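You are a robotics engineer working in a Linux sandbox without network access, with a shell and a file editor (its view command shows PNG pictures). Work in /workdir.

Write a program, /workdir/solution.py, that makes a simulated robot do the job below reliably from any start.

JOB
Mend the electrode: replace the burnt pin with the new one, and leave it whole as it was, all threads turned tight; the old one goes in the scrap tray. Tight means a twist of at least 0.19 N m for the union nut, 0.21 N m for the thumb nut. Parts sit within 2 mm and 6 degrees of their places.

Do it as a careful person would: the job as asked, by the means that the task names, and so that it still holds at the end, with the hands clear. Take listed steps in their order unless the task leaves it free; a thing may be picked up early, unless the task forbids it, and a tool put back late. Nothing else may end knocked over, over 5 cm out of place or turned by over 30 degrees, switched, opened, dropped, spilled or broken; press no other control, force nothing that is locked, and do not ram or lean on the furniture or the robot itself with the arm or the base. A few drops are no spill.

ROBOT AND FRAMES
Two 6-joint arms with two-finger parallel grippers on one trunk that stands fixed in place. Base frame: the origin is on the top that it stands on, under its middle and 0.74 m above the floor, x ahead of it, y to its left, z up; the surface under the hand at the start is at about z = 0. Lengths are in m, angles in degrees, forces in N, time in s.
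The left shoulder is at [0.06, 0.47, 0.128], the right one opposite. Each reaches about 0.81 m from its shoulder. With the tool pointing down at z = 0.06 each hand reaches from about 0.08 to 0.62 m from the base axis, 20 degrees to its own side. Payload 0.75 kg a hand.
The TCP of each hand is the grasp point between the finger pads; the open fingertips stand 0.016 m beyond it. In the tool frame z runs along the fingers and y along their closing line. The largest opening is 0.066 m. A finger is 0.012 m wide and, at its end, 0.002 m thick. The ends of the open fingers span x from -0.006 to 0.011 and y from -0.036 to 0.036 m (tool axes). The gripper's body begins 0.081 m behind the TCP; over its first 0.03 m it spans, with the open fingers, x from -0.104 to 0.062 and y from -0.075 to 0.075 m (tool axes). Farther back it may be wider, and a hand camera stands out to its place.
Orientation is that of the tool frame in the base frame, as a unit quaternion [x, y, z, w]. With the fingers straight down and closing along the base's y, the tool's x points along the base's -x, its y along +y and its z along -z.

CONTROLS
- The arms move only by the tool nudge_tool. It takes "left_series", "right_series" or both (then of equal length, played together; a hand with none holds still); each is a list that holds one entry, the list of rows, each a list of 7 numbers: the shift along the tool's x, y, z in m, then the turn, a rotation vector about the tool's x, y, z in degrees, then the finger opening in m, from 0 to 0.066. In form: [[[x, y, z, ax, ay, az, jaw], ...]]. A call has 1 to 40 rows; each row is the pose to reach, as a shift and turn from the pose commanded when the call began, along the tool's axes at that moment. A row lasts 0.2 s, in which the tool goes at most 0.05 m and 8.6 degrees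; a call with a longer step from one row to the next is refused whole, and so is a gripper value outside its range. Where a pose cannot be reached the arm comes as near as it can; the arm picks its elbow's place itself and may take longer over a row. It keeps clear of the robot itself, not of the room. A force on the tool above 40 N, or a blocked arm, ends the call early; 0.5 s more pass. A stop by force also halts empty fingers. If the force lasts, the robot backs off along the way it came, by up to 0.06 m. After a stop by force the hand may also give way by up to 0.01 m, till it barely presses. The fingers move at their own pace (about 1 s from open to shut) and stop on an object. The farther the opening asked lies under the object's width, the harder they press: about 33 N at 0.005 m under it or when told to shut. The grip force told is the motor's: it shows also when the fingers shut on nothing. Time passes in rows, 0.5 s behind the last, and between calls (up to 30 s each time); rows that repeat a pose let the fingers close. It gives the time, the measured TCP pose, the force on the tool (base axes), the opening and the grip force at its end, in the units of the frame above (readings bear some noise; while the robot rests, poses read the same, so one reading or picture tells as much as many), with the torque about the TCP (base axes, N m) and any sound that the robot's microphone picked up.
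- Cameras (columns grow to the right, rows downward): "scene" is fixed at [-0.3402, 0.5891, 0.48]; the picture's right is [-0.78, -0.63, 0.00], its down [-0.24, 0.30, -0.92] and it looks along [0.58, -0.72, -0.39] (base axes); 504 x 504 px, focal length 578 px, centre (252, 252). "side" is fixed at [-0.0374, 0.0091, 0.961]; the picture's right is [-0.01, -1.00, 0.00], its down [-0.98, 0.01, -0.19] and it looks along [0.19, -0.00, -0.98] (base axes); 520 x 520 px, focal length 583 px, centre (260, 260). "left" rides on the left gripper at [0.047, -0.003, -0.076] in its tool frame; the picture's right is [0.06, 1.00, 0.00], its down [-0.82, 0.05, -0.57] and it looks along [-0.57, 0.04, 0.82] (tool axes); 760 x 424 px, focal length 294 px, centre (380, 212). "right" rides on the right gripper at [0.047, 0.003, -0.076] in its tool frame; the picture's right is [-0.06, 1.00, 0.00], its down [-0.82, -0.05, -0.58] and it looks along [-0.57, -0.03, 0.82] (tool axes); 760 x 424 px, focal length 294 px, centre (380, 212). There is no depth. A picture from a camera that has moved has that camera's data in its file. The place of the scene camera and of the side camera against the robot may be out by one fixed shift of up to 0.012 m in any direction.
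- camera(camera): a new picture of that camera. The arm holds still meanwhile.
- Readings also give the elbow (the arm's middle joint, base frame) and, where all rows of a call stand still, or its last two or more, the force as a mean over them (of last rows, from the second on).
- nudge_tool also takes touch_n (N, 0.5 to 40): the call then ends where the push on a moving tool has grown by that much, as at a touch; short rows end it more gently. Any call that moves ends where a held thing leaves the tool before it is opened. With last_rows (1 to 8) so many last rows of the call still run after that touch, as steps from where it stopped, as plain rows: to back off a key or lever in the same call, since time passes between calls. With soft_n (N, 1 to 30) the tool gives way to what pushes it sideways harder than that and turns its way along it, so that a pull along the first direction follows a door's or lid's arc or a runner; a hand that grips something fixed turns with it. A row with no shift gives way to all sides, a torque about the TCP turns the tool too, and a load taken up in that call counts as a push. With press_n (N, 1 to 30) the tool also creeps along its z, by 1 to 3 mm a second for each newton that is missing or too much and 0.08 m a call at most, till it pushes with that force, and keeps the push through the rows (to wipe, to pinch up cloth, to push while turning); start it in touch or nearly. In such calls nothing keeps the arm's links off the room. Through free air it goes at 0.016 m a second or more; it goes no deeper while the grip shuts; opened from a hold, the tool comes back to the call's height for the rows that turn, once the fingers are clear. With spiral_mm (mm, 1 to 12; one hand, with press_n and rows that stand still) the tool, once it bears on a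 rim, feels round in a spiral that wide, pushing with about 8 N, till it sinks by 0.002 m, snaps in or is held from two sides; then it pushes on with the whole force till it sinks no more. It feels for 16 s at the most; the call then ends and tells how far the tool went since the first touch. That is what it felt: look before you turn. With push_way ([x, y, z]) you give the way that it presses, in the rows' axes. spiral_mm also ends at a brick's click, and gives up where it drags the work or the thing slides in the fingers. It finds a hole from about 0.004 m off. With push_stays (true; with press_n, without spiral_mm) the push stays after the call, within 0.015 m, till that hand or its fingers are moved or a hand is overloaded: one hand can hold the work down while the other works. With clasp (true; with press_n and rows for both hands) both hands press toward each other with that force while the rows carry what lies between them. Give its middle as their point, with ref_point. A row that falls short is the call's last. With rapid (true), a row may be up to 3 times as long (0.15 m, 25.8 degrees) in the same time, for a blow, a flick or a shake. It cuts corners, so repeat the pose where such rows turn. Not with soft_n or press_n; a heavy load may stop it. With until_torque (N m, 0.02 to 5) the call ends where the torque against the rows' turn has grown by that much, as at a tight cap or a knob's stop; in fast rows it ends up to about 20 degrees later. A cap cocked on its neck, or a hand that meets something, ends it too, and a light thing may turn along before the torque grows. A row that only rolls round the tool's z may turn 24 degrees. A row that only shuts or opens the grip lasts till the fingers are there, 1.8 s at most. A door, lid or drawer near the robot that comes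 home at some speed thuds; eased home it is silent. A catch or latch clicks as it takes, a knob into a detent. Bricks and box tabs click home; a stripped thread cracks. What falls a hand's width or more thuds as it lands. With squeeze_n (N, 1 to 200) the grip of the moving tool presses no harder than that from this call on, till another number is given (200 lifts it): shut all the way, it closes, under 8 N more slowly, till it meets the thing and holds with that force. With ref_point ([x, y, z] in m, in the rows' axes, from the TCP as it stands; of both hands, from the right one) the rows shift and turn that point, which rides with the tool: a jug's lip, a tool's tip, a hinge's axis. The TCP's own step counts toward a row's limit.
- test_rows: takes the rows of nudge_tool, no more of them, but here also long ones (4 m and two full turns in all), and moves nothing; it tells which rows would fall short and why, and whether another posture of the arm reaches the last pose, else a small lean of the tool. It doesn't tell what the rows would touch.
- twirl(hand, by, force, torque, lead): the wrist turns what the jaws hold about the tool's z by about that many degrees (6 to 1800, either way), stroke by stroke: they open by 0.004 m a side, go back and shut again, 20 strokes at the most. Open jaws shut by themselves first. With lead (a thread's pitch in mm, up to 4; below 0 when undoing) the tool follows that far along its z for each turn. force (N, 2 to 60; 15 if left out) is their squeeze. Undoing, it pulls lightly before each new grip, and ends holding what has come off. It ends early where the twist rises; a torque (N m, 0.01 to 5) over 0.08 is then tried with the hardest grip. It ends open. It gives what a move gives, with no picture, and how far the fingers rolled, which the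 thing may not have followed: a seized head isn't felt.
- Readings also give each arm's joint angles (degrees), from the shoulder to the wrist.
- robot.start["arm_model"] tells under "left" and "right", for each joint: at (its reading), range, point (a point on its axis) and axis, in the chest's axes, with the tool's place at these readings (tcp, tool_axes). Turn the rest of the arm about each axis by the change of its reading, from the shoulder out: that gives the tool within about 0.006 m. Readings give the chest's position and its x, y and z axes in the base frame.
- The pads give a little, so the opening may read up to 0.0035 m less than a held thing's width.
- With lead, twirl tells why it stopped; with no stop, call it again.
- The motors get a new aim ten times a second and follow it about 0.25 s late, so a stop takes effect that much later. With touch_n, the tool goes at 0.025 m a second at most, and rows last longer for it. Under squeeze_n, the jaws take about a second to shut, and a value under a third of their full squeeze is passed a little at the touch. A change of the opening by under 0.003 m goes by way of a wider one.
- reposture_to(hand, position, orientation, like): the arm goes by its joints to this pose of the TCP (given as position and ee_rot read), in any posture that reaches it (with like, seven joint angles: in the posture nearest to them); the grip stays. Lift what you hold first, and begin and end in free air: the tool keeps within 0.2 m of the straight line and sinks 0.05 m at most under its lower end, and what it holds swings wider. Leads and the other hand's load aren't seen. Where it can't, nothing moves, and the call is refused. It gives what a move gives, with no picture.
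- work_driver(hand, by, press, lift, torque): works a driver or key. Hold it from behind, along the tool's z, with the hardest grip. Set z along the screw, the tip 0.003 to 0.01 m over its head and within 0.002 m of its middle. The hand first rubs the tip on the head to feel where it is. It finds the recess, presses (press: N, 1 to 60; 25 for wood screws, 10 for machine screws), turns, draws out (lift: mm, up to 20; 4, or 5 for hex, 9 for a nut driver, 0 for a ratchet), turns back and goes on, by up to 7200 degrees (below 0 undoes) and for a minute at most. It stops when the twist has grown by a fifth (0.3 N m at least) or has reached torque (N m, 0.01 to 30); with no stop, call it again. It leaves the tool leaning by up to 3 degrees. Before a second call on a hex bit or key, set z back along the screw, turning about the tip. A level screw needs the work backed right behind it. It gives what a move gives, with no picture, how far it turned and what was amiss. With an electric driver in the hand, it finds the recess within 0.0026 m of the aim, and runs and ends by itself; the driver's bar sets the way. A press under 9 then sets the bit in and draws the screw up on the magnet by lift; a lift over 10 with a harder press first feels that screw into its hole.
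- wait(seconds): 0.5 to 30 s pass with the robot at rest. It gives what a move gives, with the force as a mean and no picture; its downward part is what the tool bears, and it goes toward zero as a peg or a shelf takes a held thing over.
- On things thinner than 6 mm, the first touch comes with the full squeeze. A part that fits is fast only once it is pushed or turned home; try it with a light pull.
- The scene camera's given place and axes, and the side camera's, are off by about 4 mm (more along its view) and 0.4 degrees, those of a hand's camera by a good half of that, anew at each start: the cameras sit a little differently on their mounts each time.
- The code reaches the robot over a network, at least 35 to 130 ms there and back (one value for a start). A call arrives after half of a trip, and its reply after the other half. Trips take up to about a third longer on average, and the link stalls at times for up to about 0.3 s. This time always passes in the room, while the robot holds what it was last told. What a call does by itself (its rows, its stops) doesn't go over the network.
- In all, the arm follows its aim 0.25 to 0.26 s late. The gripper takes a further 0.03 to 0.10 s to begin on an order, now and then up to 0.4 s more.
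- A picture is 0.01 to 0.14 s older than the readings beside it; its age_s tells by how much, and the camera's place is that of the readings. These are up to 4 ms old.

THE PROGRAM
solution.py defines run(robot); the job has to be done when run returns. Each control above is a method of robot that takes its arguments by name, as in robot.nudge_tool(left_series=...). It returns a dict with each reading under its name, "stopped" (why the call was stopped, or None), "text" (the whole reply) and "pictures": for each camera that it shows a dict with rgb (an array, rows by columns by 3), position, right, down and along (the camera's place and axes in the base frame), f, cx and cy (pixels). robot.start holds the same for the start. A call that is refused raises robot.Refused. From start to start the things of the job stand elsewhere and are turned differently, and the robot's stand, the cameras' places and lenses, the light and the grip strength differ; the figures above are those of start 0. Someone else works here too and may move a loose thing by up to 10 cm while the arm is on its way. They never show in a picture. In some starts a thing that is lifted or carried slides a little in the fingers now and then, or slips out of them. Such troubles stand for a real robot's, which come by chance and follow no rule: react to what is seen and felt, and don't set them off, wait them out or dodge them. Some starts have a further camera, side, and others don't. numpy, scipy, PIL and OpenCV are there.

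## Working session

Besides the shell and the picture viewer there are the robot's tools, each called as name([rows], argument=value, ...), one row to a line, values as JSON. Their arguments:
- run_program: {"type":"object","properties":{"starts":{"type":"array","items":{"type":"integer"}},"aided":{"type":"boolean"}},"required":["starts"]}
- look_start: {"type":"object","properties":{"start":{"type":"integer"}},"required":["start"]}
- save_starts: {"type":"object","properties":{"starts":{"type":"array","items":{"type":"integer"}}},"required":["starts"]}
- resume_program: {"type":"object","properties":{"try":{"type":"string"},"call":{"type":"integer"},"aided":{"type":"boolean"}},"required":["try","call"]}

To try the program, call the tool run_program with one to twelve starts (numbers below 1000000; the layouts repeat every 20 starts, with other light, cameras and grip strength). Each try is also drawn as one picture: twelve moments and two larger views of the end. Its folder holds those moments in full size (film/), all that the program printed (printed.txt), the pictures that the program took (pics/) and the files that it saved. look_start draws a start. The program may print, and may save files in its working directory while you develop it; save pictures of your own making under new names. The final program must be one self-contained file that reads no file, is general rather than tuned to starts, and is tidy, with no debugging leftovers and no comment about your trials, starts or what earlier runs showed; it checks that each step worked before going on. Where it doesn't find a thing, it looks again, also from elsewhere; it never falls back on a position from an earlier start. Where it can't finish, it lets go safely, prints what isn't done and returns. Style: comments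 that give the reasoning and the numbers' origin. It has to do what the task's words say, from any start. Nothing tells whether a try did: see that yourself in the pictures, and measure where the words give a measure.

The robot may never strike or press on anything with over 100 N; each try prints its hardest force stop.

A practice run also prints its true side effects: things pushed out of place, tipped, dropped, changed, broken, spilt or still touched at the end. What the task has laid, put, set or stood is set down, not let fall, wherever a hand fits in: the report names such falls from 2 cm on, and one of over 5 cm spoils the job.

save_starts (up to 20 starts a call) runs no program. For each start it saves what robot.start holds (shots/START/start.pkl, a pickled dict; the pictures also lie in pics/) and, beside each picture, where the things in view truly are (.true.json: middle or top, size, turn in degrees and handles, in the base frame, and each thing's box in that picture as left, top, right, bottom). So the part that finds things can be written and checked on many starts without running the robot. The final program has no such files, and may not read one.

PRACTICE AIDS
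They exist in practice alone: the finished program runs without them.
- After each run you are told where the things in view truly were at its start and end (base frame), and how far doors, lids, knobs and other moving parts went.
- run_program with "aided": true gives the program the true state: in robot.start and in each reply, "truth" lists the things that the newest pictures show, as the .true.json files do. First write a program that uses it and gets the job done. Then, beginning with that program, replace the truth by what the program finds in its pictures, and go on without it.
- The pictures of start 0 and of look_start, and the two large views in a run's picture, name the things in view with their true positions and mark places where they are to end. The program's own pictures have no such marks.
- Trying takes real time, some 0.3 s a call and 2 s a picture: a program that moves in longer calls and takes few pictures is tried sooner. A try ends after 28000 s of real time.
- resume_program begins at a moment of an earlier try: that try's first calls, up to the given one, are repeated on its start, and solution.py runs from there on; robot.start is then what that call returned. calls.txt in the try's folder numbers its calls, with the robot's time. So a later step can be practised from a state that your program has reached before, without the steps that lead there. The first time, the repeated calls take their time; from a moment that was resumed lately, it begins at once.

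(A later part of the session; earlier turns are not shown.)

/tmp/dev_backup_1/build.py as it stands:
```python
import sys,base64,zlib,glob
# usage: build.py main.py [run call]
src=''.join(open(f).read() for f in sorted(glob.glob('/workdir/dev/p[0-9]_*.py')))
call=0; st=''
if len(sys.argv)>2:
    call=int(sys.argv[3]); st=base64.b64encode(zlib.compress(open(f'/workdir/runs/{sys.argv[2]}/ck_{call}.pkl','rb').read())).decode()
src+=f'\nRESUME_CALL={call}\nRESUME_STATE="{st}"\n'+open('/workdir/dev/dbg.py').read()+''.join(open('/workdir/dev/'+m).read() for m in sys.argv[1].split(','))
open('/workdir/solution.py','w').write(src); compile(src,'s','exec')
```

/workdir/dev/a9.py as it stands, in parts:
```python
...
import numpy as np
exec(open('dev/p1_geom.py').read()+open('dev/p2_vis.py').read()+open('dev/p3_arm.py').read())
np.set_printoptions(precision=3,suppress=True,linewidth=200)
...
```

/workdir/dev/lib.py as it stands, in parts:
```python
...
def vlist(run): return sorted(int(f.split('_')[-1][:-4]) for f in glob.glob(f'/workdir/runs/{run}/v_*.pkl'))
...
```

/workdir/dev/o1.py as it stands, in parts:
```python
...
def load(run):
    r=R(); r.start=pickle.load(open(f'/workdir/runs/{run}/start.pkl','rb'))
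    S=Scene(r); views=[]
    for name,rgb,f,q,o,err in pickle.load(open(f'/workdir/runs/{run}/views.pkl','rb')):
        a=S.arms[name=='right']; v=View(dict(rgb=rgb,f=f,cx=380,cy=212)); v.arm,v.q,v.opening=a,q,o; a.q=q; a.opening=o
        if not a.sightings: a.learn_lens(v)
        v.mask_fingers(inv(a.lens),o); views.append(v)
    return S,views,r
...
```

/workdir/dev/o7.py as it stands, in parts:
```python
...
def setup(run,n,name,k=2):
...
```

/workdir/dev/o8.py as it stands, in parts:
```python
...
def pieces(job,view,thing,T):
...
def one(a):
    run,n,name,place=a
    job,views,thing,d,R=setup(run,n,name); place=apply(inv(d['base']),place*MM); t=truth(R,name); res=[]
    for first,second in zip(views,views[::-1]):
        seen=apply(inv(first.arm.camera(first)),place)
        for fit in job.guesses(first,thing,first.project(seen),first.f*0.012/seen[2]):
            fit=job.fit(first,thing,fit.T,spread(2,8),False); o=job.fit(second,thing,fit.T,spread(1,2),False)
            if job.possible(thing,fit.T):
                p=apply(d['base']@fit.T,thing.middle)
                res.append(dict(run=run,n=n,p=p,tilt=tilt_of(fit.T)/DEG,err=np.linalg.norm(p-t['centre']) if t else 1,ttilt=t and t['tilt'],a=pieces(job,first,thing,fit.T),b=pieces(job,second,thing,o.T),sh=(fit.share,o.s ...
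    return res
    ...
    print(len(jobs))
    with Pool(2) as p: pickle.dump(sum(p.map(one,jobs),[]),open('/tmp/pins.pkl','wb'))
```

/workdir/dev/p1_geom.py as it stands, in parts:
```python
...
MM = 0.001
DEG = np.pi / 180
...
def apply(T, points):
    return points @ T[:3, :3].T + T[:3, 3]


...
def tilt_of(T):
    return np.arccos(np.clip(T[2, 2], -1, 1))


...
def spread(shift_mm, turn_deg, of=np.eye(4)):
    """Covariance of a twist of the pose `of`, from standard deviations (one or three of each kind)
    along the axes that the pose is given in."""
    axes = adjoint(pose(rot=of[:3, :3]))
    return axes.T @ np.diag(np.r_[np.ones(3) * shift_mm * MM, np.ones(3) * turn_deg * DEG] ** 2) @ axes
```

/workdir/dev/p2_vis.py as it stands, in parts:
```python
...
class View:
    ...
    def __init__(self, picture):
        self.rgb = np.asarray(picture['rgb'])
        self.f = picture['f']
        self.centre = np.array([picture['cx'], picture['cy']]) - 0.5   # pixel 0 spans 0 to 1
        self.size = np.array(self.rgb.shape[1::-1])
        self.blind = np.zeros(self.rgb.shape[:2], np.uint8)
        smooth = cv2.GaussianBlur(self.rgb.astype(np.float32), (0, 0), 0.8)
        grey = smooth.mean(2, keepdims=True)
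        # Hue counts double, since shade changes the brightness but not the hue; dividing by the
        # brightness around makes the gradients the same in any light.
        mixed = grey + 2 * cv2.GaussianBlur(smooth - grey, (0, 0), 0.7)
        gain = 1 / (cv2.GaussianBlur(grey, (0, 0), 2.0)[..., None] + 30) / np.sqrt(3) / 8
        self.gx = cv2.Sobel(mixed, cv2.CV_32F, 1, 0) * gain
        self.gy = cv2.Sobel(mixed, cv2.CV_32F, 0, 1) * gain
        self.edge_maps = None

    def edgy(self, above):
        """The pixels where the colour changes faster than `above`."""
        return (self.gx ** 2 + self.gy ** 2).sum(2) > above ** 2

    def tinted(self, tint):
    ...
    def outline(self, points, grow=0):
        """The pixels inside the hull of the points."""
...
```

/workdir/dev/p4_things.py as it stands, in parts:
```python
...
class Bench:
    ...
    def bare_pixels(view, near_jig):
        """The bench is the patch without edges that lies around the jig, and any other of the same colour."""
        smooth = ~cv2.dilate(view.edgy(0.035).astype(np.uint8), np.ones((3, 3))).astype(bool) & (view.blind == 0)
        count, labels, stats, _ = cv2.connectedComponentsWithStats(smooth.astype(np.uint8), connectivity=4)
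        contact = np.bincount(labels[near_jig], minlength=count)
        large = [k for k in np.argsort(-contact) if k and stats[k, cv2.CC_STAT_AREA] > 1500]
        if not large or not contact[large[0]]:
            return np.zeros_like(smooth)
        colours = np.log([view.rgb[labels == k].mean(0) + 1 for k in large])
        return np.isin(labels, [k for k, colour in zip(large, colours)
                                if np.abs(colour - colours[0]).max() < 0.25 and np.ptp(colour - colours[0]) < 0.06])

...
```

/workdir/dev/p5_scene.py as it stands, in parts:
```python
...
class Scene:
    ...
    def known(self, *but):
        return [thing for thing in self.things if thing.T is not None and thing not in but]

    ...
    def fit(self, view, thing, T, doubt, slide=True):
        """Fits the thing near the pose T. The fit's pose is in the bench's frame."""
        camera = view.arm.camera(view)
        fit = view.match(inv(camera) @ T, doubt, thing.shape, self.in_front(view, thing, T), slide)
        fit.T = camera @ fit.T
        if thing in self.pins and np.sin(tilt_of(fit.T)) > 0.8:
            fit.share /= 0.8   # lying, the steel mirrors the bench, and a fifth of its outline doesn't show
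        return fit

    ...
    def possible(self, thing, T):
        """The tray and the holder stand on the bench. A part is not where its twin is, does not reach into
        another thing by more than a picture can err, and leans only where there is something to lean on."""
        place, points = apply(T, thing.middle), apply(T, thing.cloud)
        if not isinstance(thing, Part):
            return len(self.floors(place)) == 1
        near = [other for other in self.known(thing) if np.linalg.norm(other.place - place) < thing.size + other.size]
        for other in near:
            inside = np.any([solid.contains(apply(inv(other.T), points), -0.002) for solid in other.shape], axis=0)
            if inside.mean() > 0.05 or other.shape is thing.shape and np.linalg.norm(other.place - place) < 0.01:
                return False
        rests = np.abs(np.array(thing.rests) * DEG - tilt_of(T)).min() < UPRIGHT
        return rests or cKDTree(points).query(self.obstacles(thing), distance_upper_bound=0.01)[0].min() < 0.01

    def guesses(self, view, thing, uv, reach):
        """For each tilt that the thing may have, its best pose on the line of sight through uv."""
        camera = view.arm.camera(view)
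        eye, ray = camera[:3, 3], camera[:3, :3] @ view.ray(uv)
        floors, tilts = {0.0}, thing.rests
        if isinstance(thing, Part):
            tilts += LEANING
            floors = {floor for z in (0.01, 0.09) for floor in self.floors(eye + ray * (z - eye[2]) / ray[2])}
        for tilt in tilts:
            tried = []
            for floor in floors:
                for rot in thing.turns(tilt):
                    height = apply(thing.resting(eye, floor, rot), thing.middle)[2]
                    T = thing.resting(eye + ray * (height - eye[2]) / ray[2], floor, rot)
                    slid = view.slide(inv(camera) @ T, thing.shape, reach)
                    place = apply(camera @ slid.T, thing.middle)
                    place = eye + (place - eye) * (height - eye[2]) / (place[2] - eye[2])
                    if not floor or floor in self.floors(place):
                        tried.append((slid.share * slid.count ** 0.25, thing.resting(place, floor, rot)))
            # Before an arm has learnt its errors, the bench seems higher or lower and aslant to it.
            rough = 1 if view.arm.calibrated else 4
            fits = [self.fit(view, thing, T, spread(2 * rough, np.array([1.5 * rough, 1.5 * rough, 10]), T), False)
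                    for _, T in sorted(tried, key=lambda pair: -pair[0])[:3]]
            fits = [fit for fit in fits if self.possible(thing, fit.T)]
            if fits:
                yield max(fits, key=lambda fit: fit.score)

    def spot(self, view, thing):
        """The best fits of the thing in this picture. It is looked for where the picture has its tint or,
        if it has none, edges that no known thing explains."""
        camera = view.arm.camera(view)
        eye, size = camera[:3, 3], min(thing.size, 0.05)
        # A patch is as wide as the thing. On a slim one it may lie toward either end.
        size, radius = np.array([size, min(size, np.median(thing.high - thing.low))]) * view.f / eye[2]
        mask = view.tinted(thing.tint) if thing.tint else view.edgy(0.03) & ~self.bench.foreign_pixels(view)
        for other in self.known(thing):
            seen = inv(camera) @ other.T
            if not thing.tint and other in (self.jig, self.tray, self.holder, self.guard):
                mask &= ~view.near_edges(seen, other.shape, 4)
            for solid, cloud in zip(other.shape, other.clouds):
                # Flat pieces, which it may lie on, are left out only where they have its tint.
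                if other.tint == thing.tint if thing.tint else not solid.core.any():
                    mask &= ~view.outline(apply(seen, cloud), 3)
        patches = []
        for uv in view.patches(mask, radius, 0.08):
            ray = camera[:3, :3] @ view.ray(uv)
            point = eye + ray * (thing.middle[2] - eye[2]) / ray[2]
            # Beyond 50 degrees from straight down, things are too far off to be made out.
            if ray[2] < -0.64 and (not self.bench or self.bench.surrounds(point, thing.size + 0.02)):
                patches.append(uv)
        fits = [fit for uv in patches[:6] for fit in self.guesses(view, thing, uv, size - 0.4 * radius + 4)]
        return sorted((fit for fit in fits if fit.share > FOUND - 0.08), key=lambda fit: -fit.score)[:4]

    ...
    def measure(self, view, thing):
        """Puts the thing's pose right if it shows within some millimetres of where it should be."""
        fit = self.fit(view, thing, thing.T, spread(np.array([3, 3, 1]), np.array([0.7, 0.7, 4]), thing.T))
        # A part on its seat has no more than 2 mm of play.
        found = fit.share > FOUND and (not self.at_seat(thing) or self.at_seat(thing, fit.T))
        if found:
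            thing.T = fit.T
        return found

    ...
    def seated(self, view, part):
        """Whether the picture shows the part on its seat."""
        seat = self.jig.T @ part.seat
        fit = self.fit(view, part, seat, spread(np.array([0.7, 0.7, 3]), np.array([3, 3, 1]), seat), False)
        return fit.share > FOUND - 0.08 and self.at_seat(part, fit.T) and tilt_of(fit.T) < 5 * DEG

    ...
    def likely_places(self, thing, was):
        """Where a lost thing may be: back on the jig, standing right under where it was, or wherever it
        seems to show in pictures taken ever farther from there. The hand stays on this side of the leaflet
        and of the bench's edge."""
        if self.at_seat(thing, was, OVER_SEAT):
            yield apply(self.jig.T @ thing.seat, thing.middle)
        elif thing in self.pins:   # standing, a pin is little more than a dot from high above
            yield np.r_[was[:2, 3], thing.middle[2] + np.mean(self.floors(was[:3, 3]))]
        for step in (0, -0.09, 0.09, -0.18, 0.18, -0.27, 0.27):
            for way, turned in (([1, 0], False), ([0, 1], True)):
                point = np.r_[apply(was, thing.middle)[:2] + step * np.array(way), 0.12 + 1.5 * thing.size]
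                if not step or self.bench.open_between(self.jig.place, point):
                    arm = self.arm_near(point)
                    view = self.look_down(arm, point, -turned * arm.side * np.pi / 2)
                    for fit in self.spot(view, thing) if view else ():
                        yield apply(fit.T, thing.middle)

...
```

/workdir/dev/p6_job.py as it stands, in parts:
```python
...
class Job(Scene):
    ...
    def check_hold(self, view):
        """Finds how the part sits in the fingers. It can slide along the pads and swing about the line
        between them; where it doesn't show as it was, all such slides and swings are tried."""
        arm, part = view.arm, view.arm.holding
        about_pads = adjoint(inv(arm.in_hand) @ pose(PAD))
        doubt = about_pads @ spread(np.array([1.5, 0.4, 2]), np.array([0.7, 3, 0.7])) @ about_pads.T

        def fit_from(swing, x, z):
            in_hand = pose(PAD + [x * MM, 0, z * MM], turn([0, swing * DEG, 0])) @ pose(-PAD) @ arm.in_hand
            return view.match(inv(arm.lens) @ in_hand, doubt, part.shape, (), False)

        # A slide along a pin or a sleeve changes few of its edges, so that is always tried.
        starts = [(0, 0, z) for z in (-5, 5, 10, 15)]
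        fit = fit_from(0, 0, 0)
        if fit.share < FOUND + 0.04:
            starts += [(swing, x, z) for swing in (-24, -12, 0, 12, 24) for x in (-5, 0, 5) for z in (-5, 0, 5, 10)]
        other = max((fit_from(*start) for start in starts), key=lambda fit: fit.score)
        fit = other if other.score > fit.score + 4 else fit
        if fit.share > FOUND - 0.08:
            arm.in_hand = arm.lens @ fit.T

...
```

View /tmp/m.png

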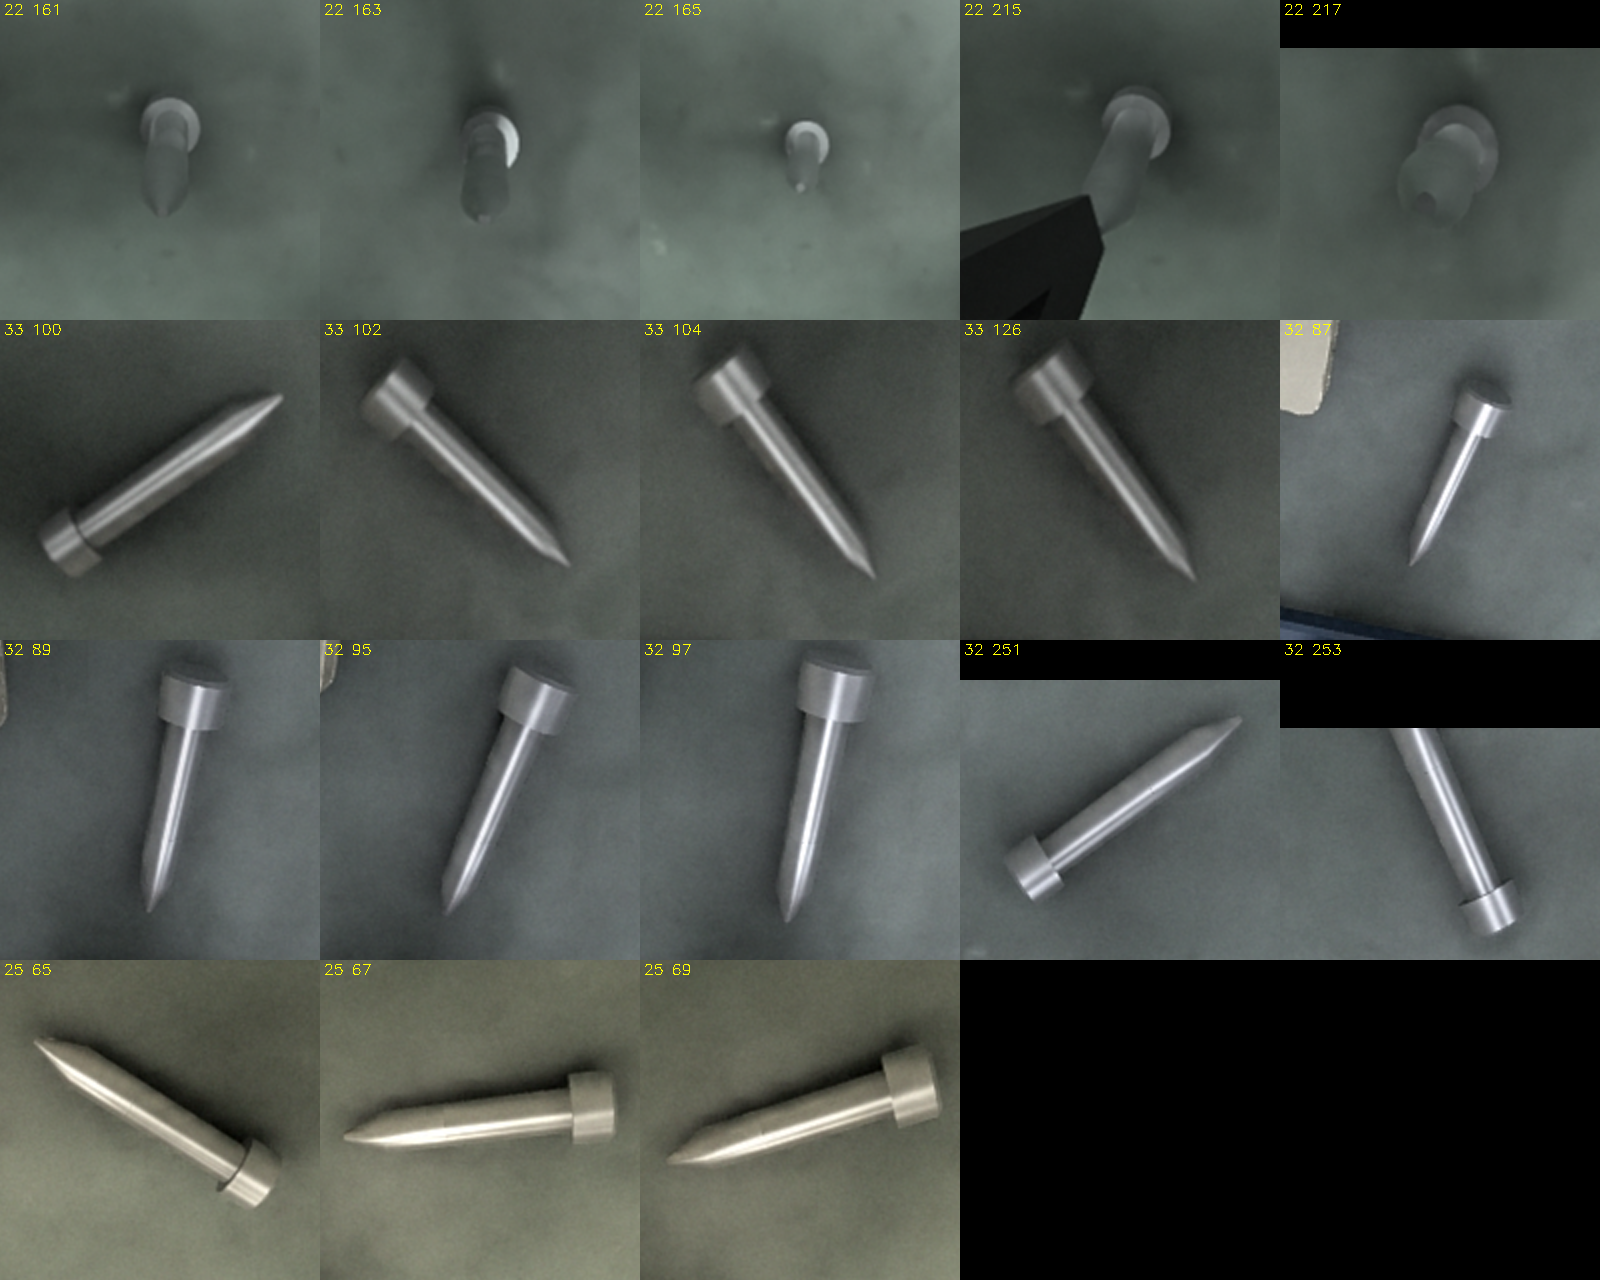

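```bash
cd /workdir; python3 - <<'EOF'
p='dev/p2_vis.py'; s=open(p).read()
s=s.replace('''        self.edge_maps = None

    def edgy(self, above):
        """The pixels where the colour changes faster than `above`."""
        return (self.gx ** 2 + self.gy ** 2).sum(2) > above ** 2
''','''        self.slope = np.sqrt((self.gx ** 2 + self.gy ** 2).sum(2))
        self.edge_maps = None

    def clutter(self, points):
        """The share of edges among the pixels just outside the hull of the points."""
        around = self.outline(points, 14) & ~self.outline(points, 4) & (self.blind == 0)
        return (self.slope[around] > 0.03).mean() if around.any() else 1.0
''')
open(p,'w').write(s)
p='dev/p4_things.py'; s=open(p).read()
s=s.replace("view.edgy(0.035).astype(np.uint8)","(view.slope > 0.035).astype(np.uint8)")
open(p,'w').write(s)
p='dev/p5_scene.py'; s=open(p).read()
s=s.replace("view.edgy(0.03) & ~self","(view.slope > 0.03) & ~self")
s=s.replace('''        fit.T = camera @ fit.T
        if thing in self.pins and np.sin(tilt_of(fit.T)) > 0.8:
            fit.share /= 0.8   # lying, the steel mirrors the bench, and a fifth of its outline doesn't show
''','''        if thing in self.pins:
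            fit.clutter = view.clutter(apply(fit.T, thing.cloud))
        fit.T = camera @ fit.T
''')
s=s.replace('''            fits = [self.fit(view, thing, T, spread(2 * rough, np.array([1.5 * rough, 1.5 * rough, 10]), T), False)
                    for _, T in sorted(tried, key=lambda pair: -pair[0])[:3]]
''','''            doubts = ([2, 2, 0.5], [1.5, 1.5, 10]) if view.arm.calibrated else (8, [6, 6, 10])
            fits = [self.fit(view, thing, T, spread(*doubts, T), False)
                    for _, T in sorted(tried, key=lambda pair: -pair[0])[:3]]
''').replace("            rough = 1 if view.arm.calibrated else 4\n","")
s=s.replace('''        near = [other for other in self.known(thing) if np.linalg''','''        if points[:, 2].min() < -0.003:
            return False
        near = [other for other in self.known(thing) if np.linalg''')
s=s.replace("does not reach into\n        another thing by more than","does not reach into\n        the bench or another thing by more than")
open(p,'w').write(s)
p='dev/p1_geom.py'; s=open(p).read()
s=s.replace("np.ones(3) * shift_mm * MM, np.ones(3) * turn_deg * DEG","np.full(3, MM) * shift_mm, np.full(3, DEG) * turn_deg")
open(p,'w').write(s)
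EOF
sed -i 's/np.array(\[3, 3, 1\])/[3, 3, 1]/g; s/np.array(\[0.7, 0.7, 4\])/[0.7, 0.7, 4]/; s/np.array(\[0.7, 0.7, 3\])/[0.7, 0.7, 3]/g; s/np.array(\[1.5, 0.4, 2\]), np.array(\[0.7, 3, 0.7\])/[1.5, 0.4, 2], [0.7, 3, 0.7]/' dev/p5_scene.py dev/p6_job.py
python3 - <<'EOF'
p='/workdir/dev/o8.py'; s=open(p).read()
s=s.replace('''            fit=job.fit(first,thing,fit.T,spread(2,8),False); o=job.fit(second,thing,fit.T,spread(1,2),False)
            if job.possible(thing,fit.T):
''','''          for free,fit in enumerate((fit,job.fit(first,thing,fit.T,spread(2,8),False))):
            o=job.fit(second,thing,fit.T,spread(1,2),False)
            if job.possible(thing,fit.T) and o.count and fit.count:
''').replace("a=pieces(job,first,thing,fit.T),b=pieces(job,second,thing,o.T),sh=(fit.share,o.share)","e=(p-t['centre'])*1000 if t else 0,free=free,sh=(fit.share,o.share),cl=(fit.clutter,o.clutter),ct=(fit.count,o.count)")
s=s.replace("02[23]","02[234]")
s=s.replace("    job,views,thing,d,R=setup(run,n,name);","    if sum(k<=n and k>n-6 for k in vlist(run))<2: return []\n    job,views,thing,d,R=setup(run,n,name);")
open(p,'w').write(s)
EOF
time python3 dev/o8.py
```

```text
187
real	6m32.538s
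user	12m48.580s
sys	0m5.566s
```

```bash
cd /workdir; python3 - <<'EOF'
import pickle,numpy as np,collections
import matplotlib; matplotlib.use('Agg'); import matplotlib.pyplot as plt
np.set_printoptions(precision=2,suppress=True,linewidth=200)
D=pickle.load(open('/tmp/pins.pkl','rb'))
G=collections.defaultdict(list)
for r in D: G[r['run'],r['n']].append(r)
fig,ax=plt.subplots(figsize=(11,8))
for k,L in G.items():
    T=[r for r in L if r['err']<0.005 and abs(r['tilt']-r['ttilt'])<8]
    if T:
        r=max(T,key=lambda r:sum(r['sh'])); ax.plot(np.mean(r['cl']),np.mean(r['sh']),'go' if r['tilt']>45 else 'bs')
        b=max(L,key=lambda r:sum((s-0.3)*c for s,c in zip(r['sh'],r['ct'])))
        print(k,round(r['tilt']),np.array(r['sh']),np.array(r['cl']),r['ct'],r['free'],'best',b['e'].round(1),round(b['tilt']),b['free'],np.array(b['sh']))
    for r in L:
        if r['err']>0.045 and sum(r['ct'])>100: ax.plot(np.mean(r['cl']),np.mean(r['sh']),'r.',ms=3)
plt.grid(); plt.savefig('/tmp/m.png')
EOF
```

```text
Traceback (most recent call last):
  File "<stdin>", line 2, in <module>
ModuleNotFoundError: No module named 'matplotlib'
```

View /tmp/m.png

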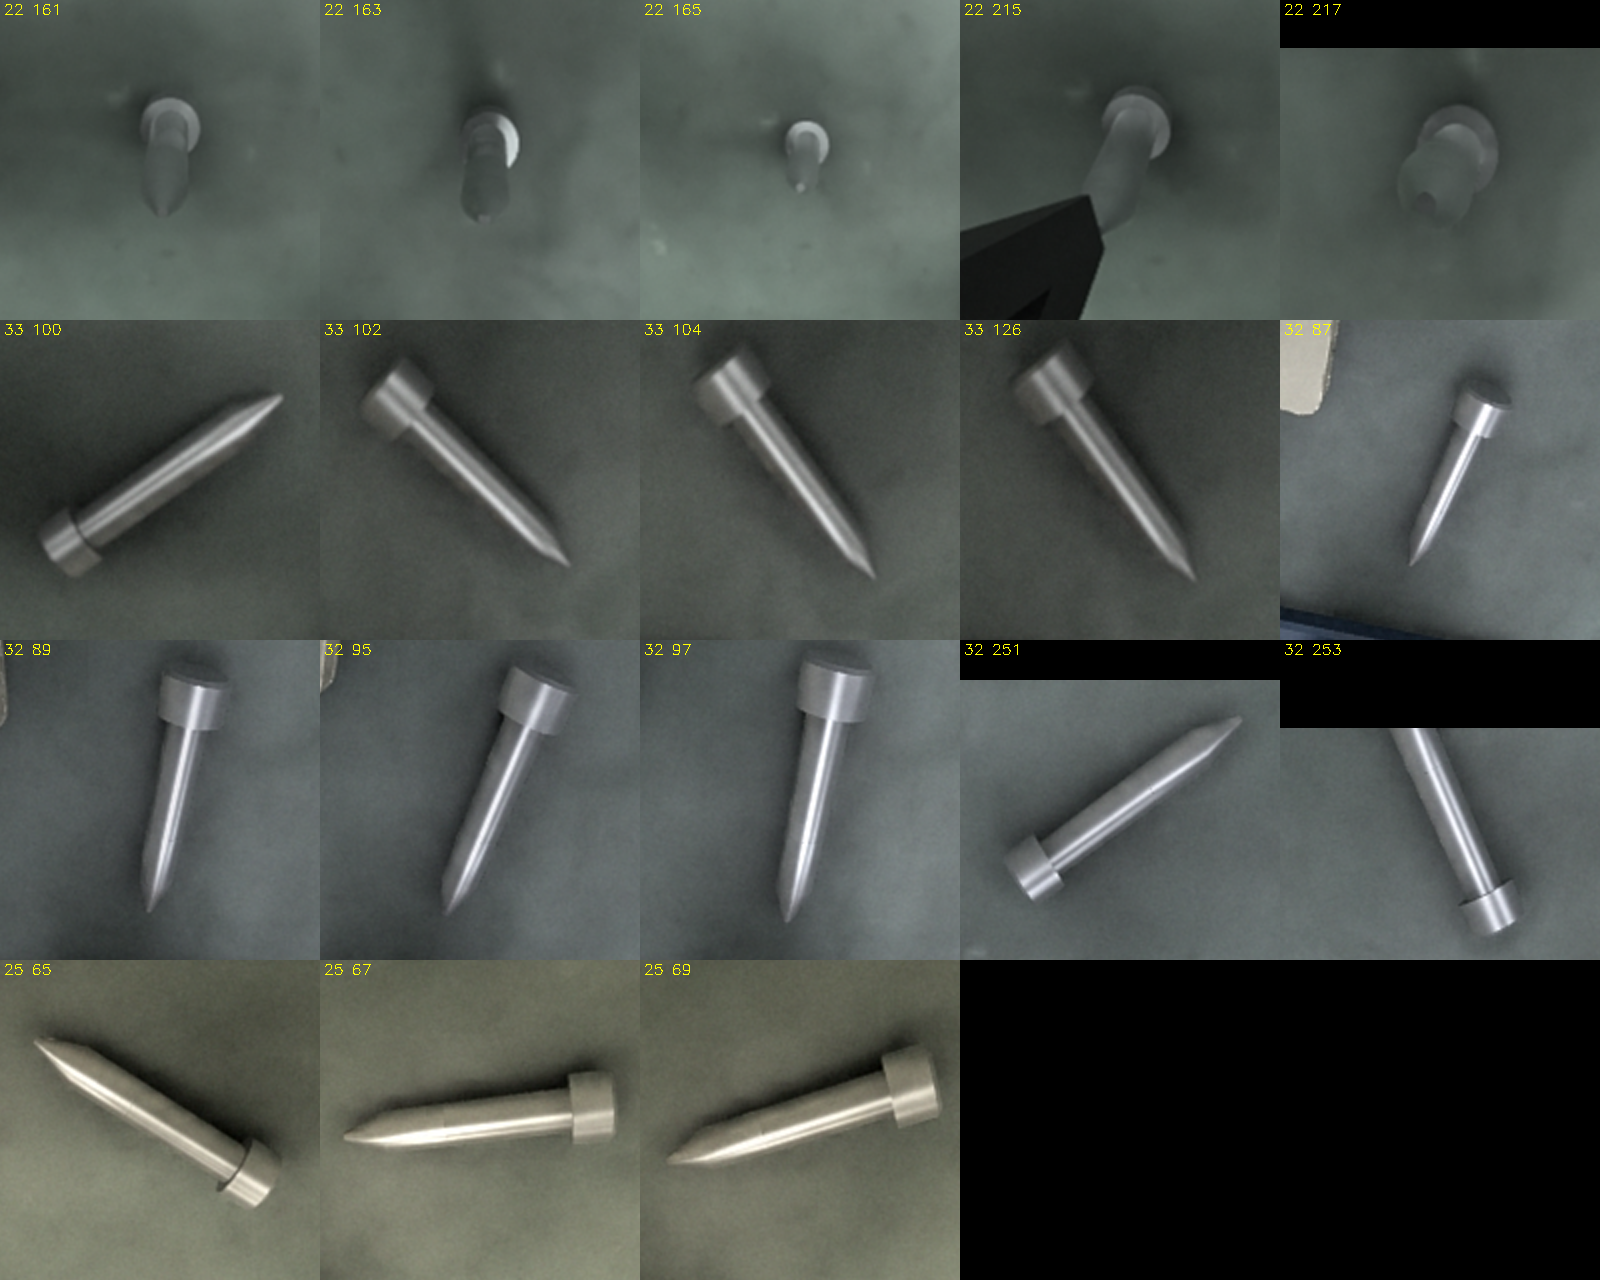

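```bash
cd /workdir; cat > /tmp/d.py <<'EOF'
import pickle,numpy as np,collections
np.set_printoptions(precision=2,suppress=True,linewidth=200)
D=pickle.load(open('/tmp/pins.pkl','rb'))
G=collections.defaultdict(list)
for r in D: G[r['run'],r['n']].append(r)
for k,L in G.items():
    T=[r for r in L if r['err']<0.005 and abs(r['tilt']-r['ttilt'])<8]
    if T:
        r=max(T,key=lambda r:sum(r['sh']))
        b=max(L,key=lambda r:sum((s-0.3)*c for s,c in zip(r['sh'],r['ct'])))
        print(k[0][2:3],k[0][-2:],k[1],round(r['tilt']),f"sh {np.mean(r['sh']):.2f} min {min(r['sh']):.2f} cl {np.mean(r['cl']):.2f}",sum(r['ct']),r['free'],'best',b['e'].round(1),round(b['tilt']),b['free'],f"{np.mean(b['sh']):.2f}")
F=[r for r in D if r['err']>0.045 and sum(r['ct'])>100]
for lo in np.arange(0,0.4,0.04):
    S=sorted([(round(float(np.mean(r['sh'])),2),sum(r['ct'])) for r in F if lo<=np.mean(r['cl'])<lo+0.04])[::-1]
    print(round(lo,2),len(S),S[:6])
EOF
python3 /tmp/d.py
```

```text
2 28 309 113 sh 0.60 min 0.57 cl 0.19 278 1 best [ 0.4 -0.6  1. ] 113 1 0.60
2 28 334 93 sh 0.56 min 0.55 cl 0.15 259 1 best [-0.8  1.  -0.8] 94 0 0.55
2 37 261 1 sh 0.73 min 0.63 cl 0.33 265 0 best [ 0.3  0.  -2. ] 1 0 0.73
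2 37 307 94 sh 0.48 min 0.47 cl 0.02 254 0 best [-0.7 -0.4 -0.9] 94 0 0.48
3 33 41 92 sh 0.66 min 0.64 cl 0.23 232 1 best [ 0.9  0.1 -0.9] 92 1 0.66
3 33 56 94 sh 0.58 min 0.53 cl 0.15 202 0 best [-0.2  0.4  0.2] 94 0 0.58
3 33 73 94 sh 0.53 min 0.51 cl 0.09 242 1 best [ 0.5  0.5 -0.8] 94 1 0.53
3 33 90 90 sh 0.59 min 0.59 cl 0.03 249 1 best [ 2.7 -1.5  1.6] 90 1 0.59
3 33 104 92 sh 0.56 min 0.53 cl 0.02 256 0 best [ 2.3 -1.1  0.3] 92 0 0.56
3 33 122 92 sh 0.54 min 0.52 cl 0.03 256 0 best [ 2.1 -1.1  0.7] 92 0 0.54
3 33 141 89 sh 0.57 min 0.54 cl 0.01 264 1 best [ 2.4 -1.6  2.5] 89 1 0.57
3 35 65 1 sh 0.70 min 0.65 cl 0.19 264 1 best [0.1 0.1 0.5] 0 1 0.69
3 37 48 0 sh 0.72 min 0.70 cl 0.07 197 1 best [-0.2  1.6 11.8] 1 0 0.68
4 22 66 118 sh 0.58 min 0.54 cl 0.19 263 1 best [ 1.4  0.2 -0.4] 118 1 0.58
4 22 89 94 sh 0.62 min 0.57 cl 0.01 256 0 best [-0.1  0.8 -1. ] 94 0 0.62
4 22 120 94 sh 0.62 min 0.55 cl 0.04 256 1 best [-0.   0.8 -1. ] 94 0 0.62
4 22 144 95 sh 0.65 min 0.60 cl 0.03 262 1 best [ 0.3  0.8 -2.5] 95 1 0.65
4 22 163 1 sh 0.58 min 0.55 cl 0.04 278 1 best [-0.7  1.9  0.3] 1 1 0.58
4 25 42 116 sh 0.55 min 0.53 cl 0.21 251 1 best [-0.2 -0.3 -1.5] 116 1 0.55
4 25 67 95 sh 0.64 min 0.59 cl 0.19 256 0 best [-1.1 -1.  -1.6] 95 0 0.64
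4 25 84 95 sh 0.63 min 0.62 cl 0.17 242 0 best [-0.6 -1.3 -1.9] 95 0 0.63
4 25 96 94 sh 0.54 min 0.53 cl 0.05 215 0 best [-3.7 -1.1  0.5] 94 0 0.54
4 25 120 95 sh 0.65 min 0.61 cl 0.17 248 0 best [-1.3 -0.5 -1.9] 95 0 0.65
4 25 138 96 sh 0.60 min 0.56 cl 0.12 250 1 best [-2.7 -1.  -2.1] 96 1 0.60
4 25 168 95 sh 0.56 min 0.54 cl 0.11 257 0 best [-2.3 -0.7 -1.2] 95 0 0.56
4 25 196 95 sh 0.63 min 0.59 cl 0.18 244 0 best [-1.1 -1.4 -2. ] 95 0 0.63
4 25 214 96 sh 0.64 min 0.64 cl 0.15 243 1 best [-2.3 -1.3 -1.2] 95 0 0.64
4 25 233 97 sh 0.66 min 0.65 cl 0.14 253 1 best [-1.3 -1.2 -1.2] 97 1 0.66
4 25 252 95 sh 0.65 min 0.62 cl 0.18 256 0 best [-1.2 -0.9 -1. ] 95 0 0.65
4 25 265 94 sh 0.59 min 0.59 cl 0.05 214 0 best [-4.7  0.2  2.8] 92 1 0.60
4 25 288 95 sh 0.63 min 0.63 cl 0.16 249 0 best [-1.9 -1.  -1.3] 95 0 0.63
4 25 316 95 sh 0.60 min 0.60 cl 0.19 251 0 best [-0.9 -0.4 -1.9] 95 0 0.60
4 32 37 2 sh 0.76 min 0.74 cl 0.07 220 1 best [ 1.2  2.  11.7] 1 0 0.69
4 32 74 93 sh 0.56 min 0.51 cl 0.03 249 0 best [ 0.7 -1.1 -0.1] 93 0 0.56
4 32 95 93 sh 0.53 min 0.52 cl 0.01 251 0 best [-0.1 -1.8  3.4] 86 1 0.52
4 32 208 93 sh 0.59 min 0.55 cl 0.03 249 1 best [-1.7 -0.1  0.4] 93 1 0.59
4 32 232 94 sh 0.48 min 0.47 cl 0.04 214 1 best [-0.1  1.9 -0.7] 94 0 0.48
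4 32 259 95 sh 0.60 min 0.56 cl 0.04 253 1 best [ 1.8 -1.4 -2.5] 95 1 0.60
4 32 280 0 sh 0.74 min 0.73 cl 0.03 261 0 best [ 1.2 -0.7  0.2] 1 1 0.74
4 33 43 95 sh 0.63 min 0.58 cl 0.20 247 1 best [ 0.   0.5 -1.8] 95 1 0.63
4 33 55 93 sh 0.54 min 0.51 cl 0.06 204 1 best [ 0.1 -1.  -0.4] 93 1 0.54
4 33 67 94 sh 0.33 min 0.28 cl 0.10 222 0 best [-7.4 -5.5  5.4] 86 1 0.38
4 33 73 93 sh 0.55 min 0.50 cl 0.10 242 1 best [ 0.3  1.1 -1.5] 93 1 0.55
4 33 102 93 sh 0.54 min 0.45 cl 0.04 261 0 best [-2.2  0.4  0.8] 90 1 0.54
4 33 124 94 sh 0.49 min 0.40 cl 0.03 251 0 best [-1.   0.8 -1.2] 94 0 0.49
0.0 16 [(0.39, 277), (0.36, 280), (0.28, 250), (0.27, 249), (0.24, 210), (0.24, 195)]
0.04 91 [(0.35, 162), (0.34, 266), (0.34, 162), (0.34, 161), (0.33, 166), (0.33, 163)]
0.08 229 [(0.56, 106), (0.55, 110), (0.54, 129), (0.54, 128), (0.53, 116), (0.52, 117)]
0.12 238 [(0.46, 197), (0.45, 127), (0.44, 183), (0.42, 175), (0.41, 198), (0.4, 196)]
0.16 264 [(0.47, 190), (0.44, 269), (0.44, 257), (0.43, 228), (0.42, 210), (0.42, 157)]
0.2 303 [(0.6, 188), (0.52, 178), (0.45, 243), (0.45, 180), (0.43, 235), (0.43, 217)]
0.24 326 [(0.53, 176), (0.52, 178), (0.46, 175), (0.45, 232), (0.45, 157), (0.44, 189)]
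0.28 287 [(0.53, 242), (0.51, 244), (0.51, 198), (0.51, 186), (0.49, 207), (0.49, 207)]
0.32 188 [(0.59, 199), (0.51, 193), (0.49, 167), (0.48, 202), (0.48, 102), (0.47, 198)]
0.36 83 [(0.57, 117), (0.54, 178), (0.53, 178), (0.47, 108), (0.46, 113), (0.46, 111)]
```

```bash
cd /workdir; ls dev; wc -l dev/p*.py; cat dev/build.py; cat dev/p1_geom.py
```

```text
a1.py
a10.py
a11.py
a2.py
a3.py
a4.py
a4b.py
a5.py
a6.py
a7.py
a8.py
a9.py
base0.py
build.py
bundle.py
dbg.py
e1.py
e2.py
final_v1.txt
hooks.py
hs.py
kin.py
lag.py
lag2.py
lag3.py
lag4.py
lag5.py
lib.py
m0.py
m1.py
m2.py
m3.py
m4.py
m5.py
m6.py
mont.py
o1.py
o10.py
o2.py
o3.py
o4.py
o5.py
o6.py
o7.py
o8.py
o9.py
p1_geom.py
p2_vis.py
p3_arm.py
p4_things.py
p5_scene.py
p6_job.py
pl.py
pp.py
pv.py
s1.py
t_drop.py
t_pin.py
t_rows.py
t_survey.py
vis.py
   88 dev/p1_geom.py
  304 dev/p2_vis.py
  302 dev/p3_arm.py
  189 dev/p4_things.py
  374 dev/p5_scene.py
  492 dev/p6_job.py
   10 dev/pl.py
    8 dev/pp.py
    7 dev/pv.py
 1774 total
import sys,base64,zlib,glob
# usage: build.py main.py[,..] [run call]   |  build.py final
src=''.join(open(f).read() for f in sorted(glob.glob('/workdir/dev/p[0-9]_*.py')))
if sys.argv[1]!='final':
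    call=0; st=''
    if len(sys.argv)>2:
        call=int(sys.argv[3]); st=base64.b64encode(open(f'/workdir/runs/{sys.argv[2]}/ck_{call}.pkl','rb').read()).decode()
    src+=f'\nRESUME_CALL={call}\nRESUME_STATE="{st}"\n'+open('/workdir/dev/dbg.py').read()+''.join(open('/workdir/dev/'+m).read() for m in sys.argv[1].split(','))
open('/workdir/solution.py','w').write(src); compile(src,'s','exec')
import copy
import itertools

import cv2
import numpy as np
from scipy.spatial import cKDTree
from scipy.spatial.transform import Rotation

MM = 0.001
DEG = np.pi / 180
UP = np.array([0.0, 0.0, 1.0])


# ---------------------------------------------------------------- rigid motions (4 x 4 matrices)

def pose(p=(0, 0, 0), rot=None):
    T = np.eye(4)
    T[:3, 3] = p
    if rot is not None:
        T[:3, :3] = rot
    return T


def turn(vector):
    return cv2.Rodrigues(np.array(vector, float))[0]


def inv(T):
    return pose(-T[:3, :3].T @ T[:3, 3], T[:3, :3].T)


def apply(T, points):
    return points @ T[:3, :3].T + T[:3, 3]


def twist(x):
    """The motion given by a shift x[:3] and a rotation vector x[3:]."""
    return pose(x[:3], turn(x[3:]))


def untwist(T):
    return np.r_[T[:3, 3], Rotation.from_matrix(T[:3, :3]).as_rotvec()]


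def adjoint(T):
    """Takes a small twist in T's own axes to the same twist in the axes that T is given in."""
    rot = T[:3, :3]
    return np.block([[rot, np.cross(T[:3, 3], rot.T).T], [np.zeros((3, 3)), rot]])


def upright(p, yaw=0.0):
    return pose(p, turn([0, 0, yaw]))


def fingers_down(p, yaw):
    """Tool pose with the fingers straight down; at yaw 0 they close along the base's y."""
    return pose(p, turn([0, 0, yaw]) @ np.diag([-1.0, 1.0, -1.0]))


def leaning(p, heading, lean, roll=0.0):
    """Tool pose with the hand leaning toward the heading, and the fingers closing across that."""
    return pose(p, turn(heading * UP) @ turn([0, lean, 0])) @ fingers_down([0, 0, 0], roll)


def raised(T, height):
    return pose(height * UP) @ T


def tilt_of(T):
    return np.arccos(np.clip(T[2, 2], -1, 1))


def yaw_of(T):
    """The yaw of an upright part or of a tool with the fingers down: both go by their y axis."""
    return np.arctan2(-T[0, 1], T[1, 1])


def wrap(angle, period=2 * np.pi):
    return (angle + period / 2) % period - period / 2


def spread(shift_mm, turn_deg, of=np.eye(4)):
    """Covariance of a twist of the pose `of`, from standard deviations (one or three of each kind)
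    along the axes that the pose is given in."""
    axes = adjoint(pose(rot=of[:3, :3]))
    return axes.T @ np.diag(np.r_[np.full(3, MM) * shift_mm, np.full(3, DEG) * turn_deg] ** 2) @ axes
```

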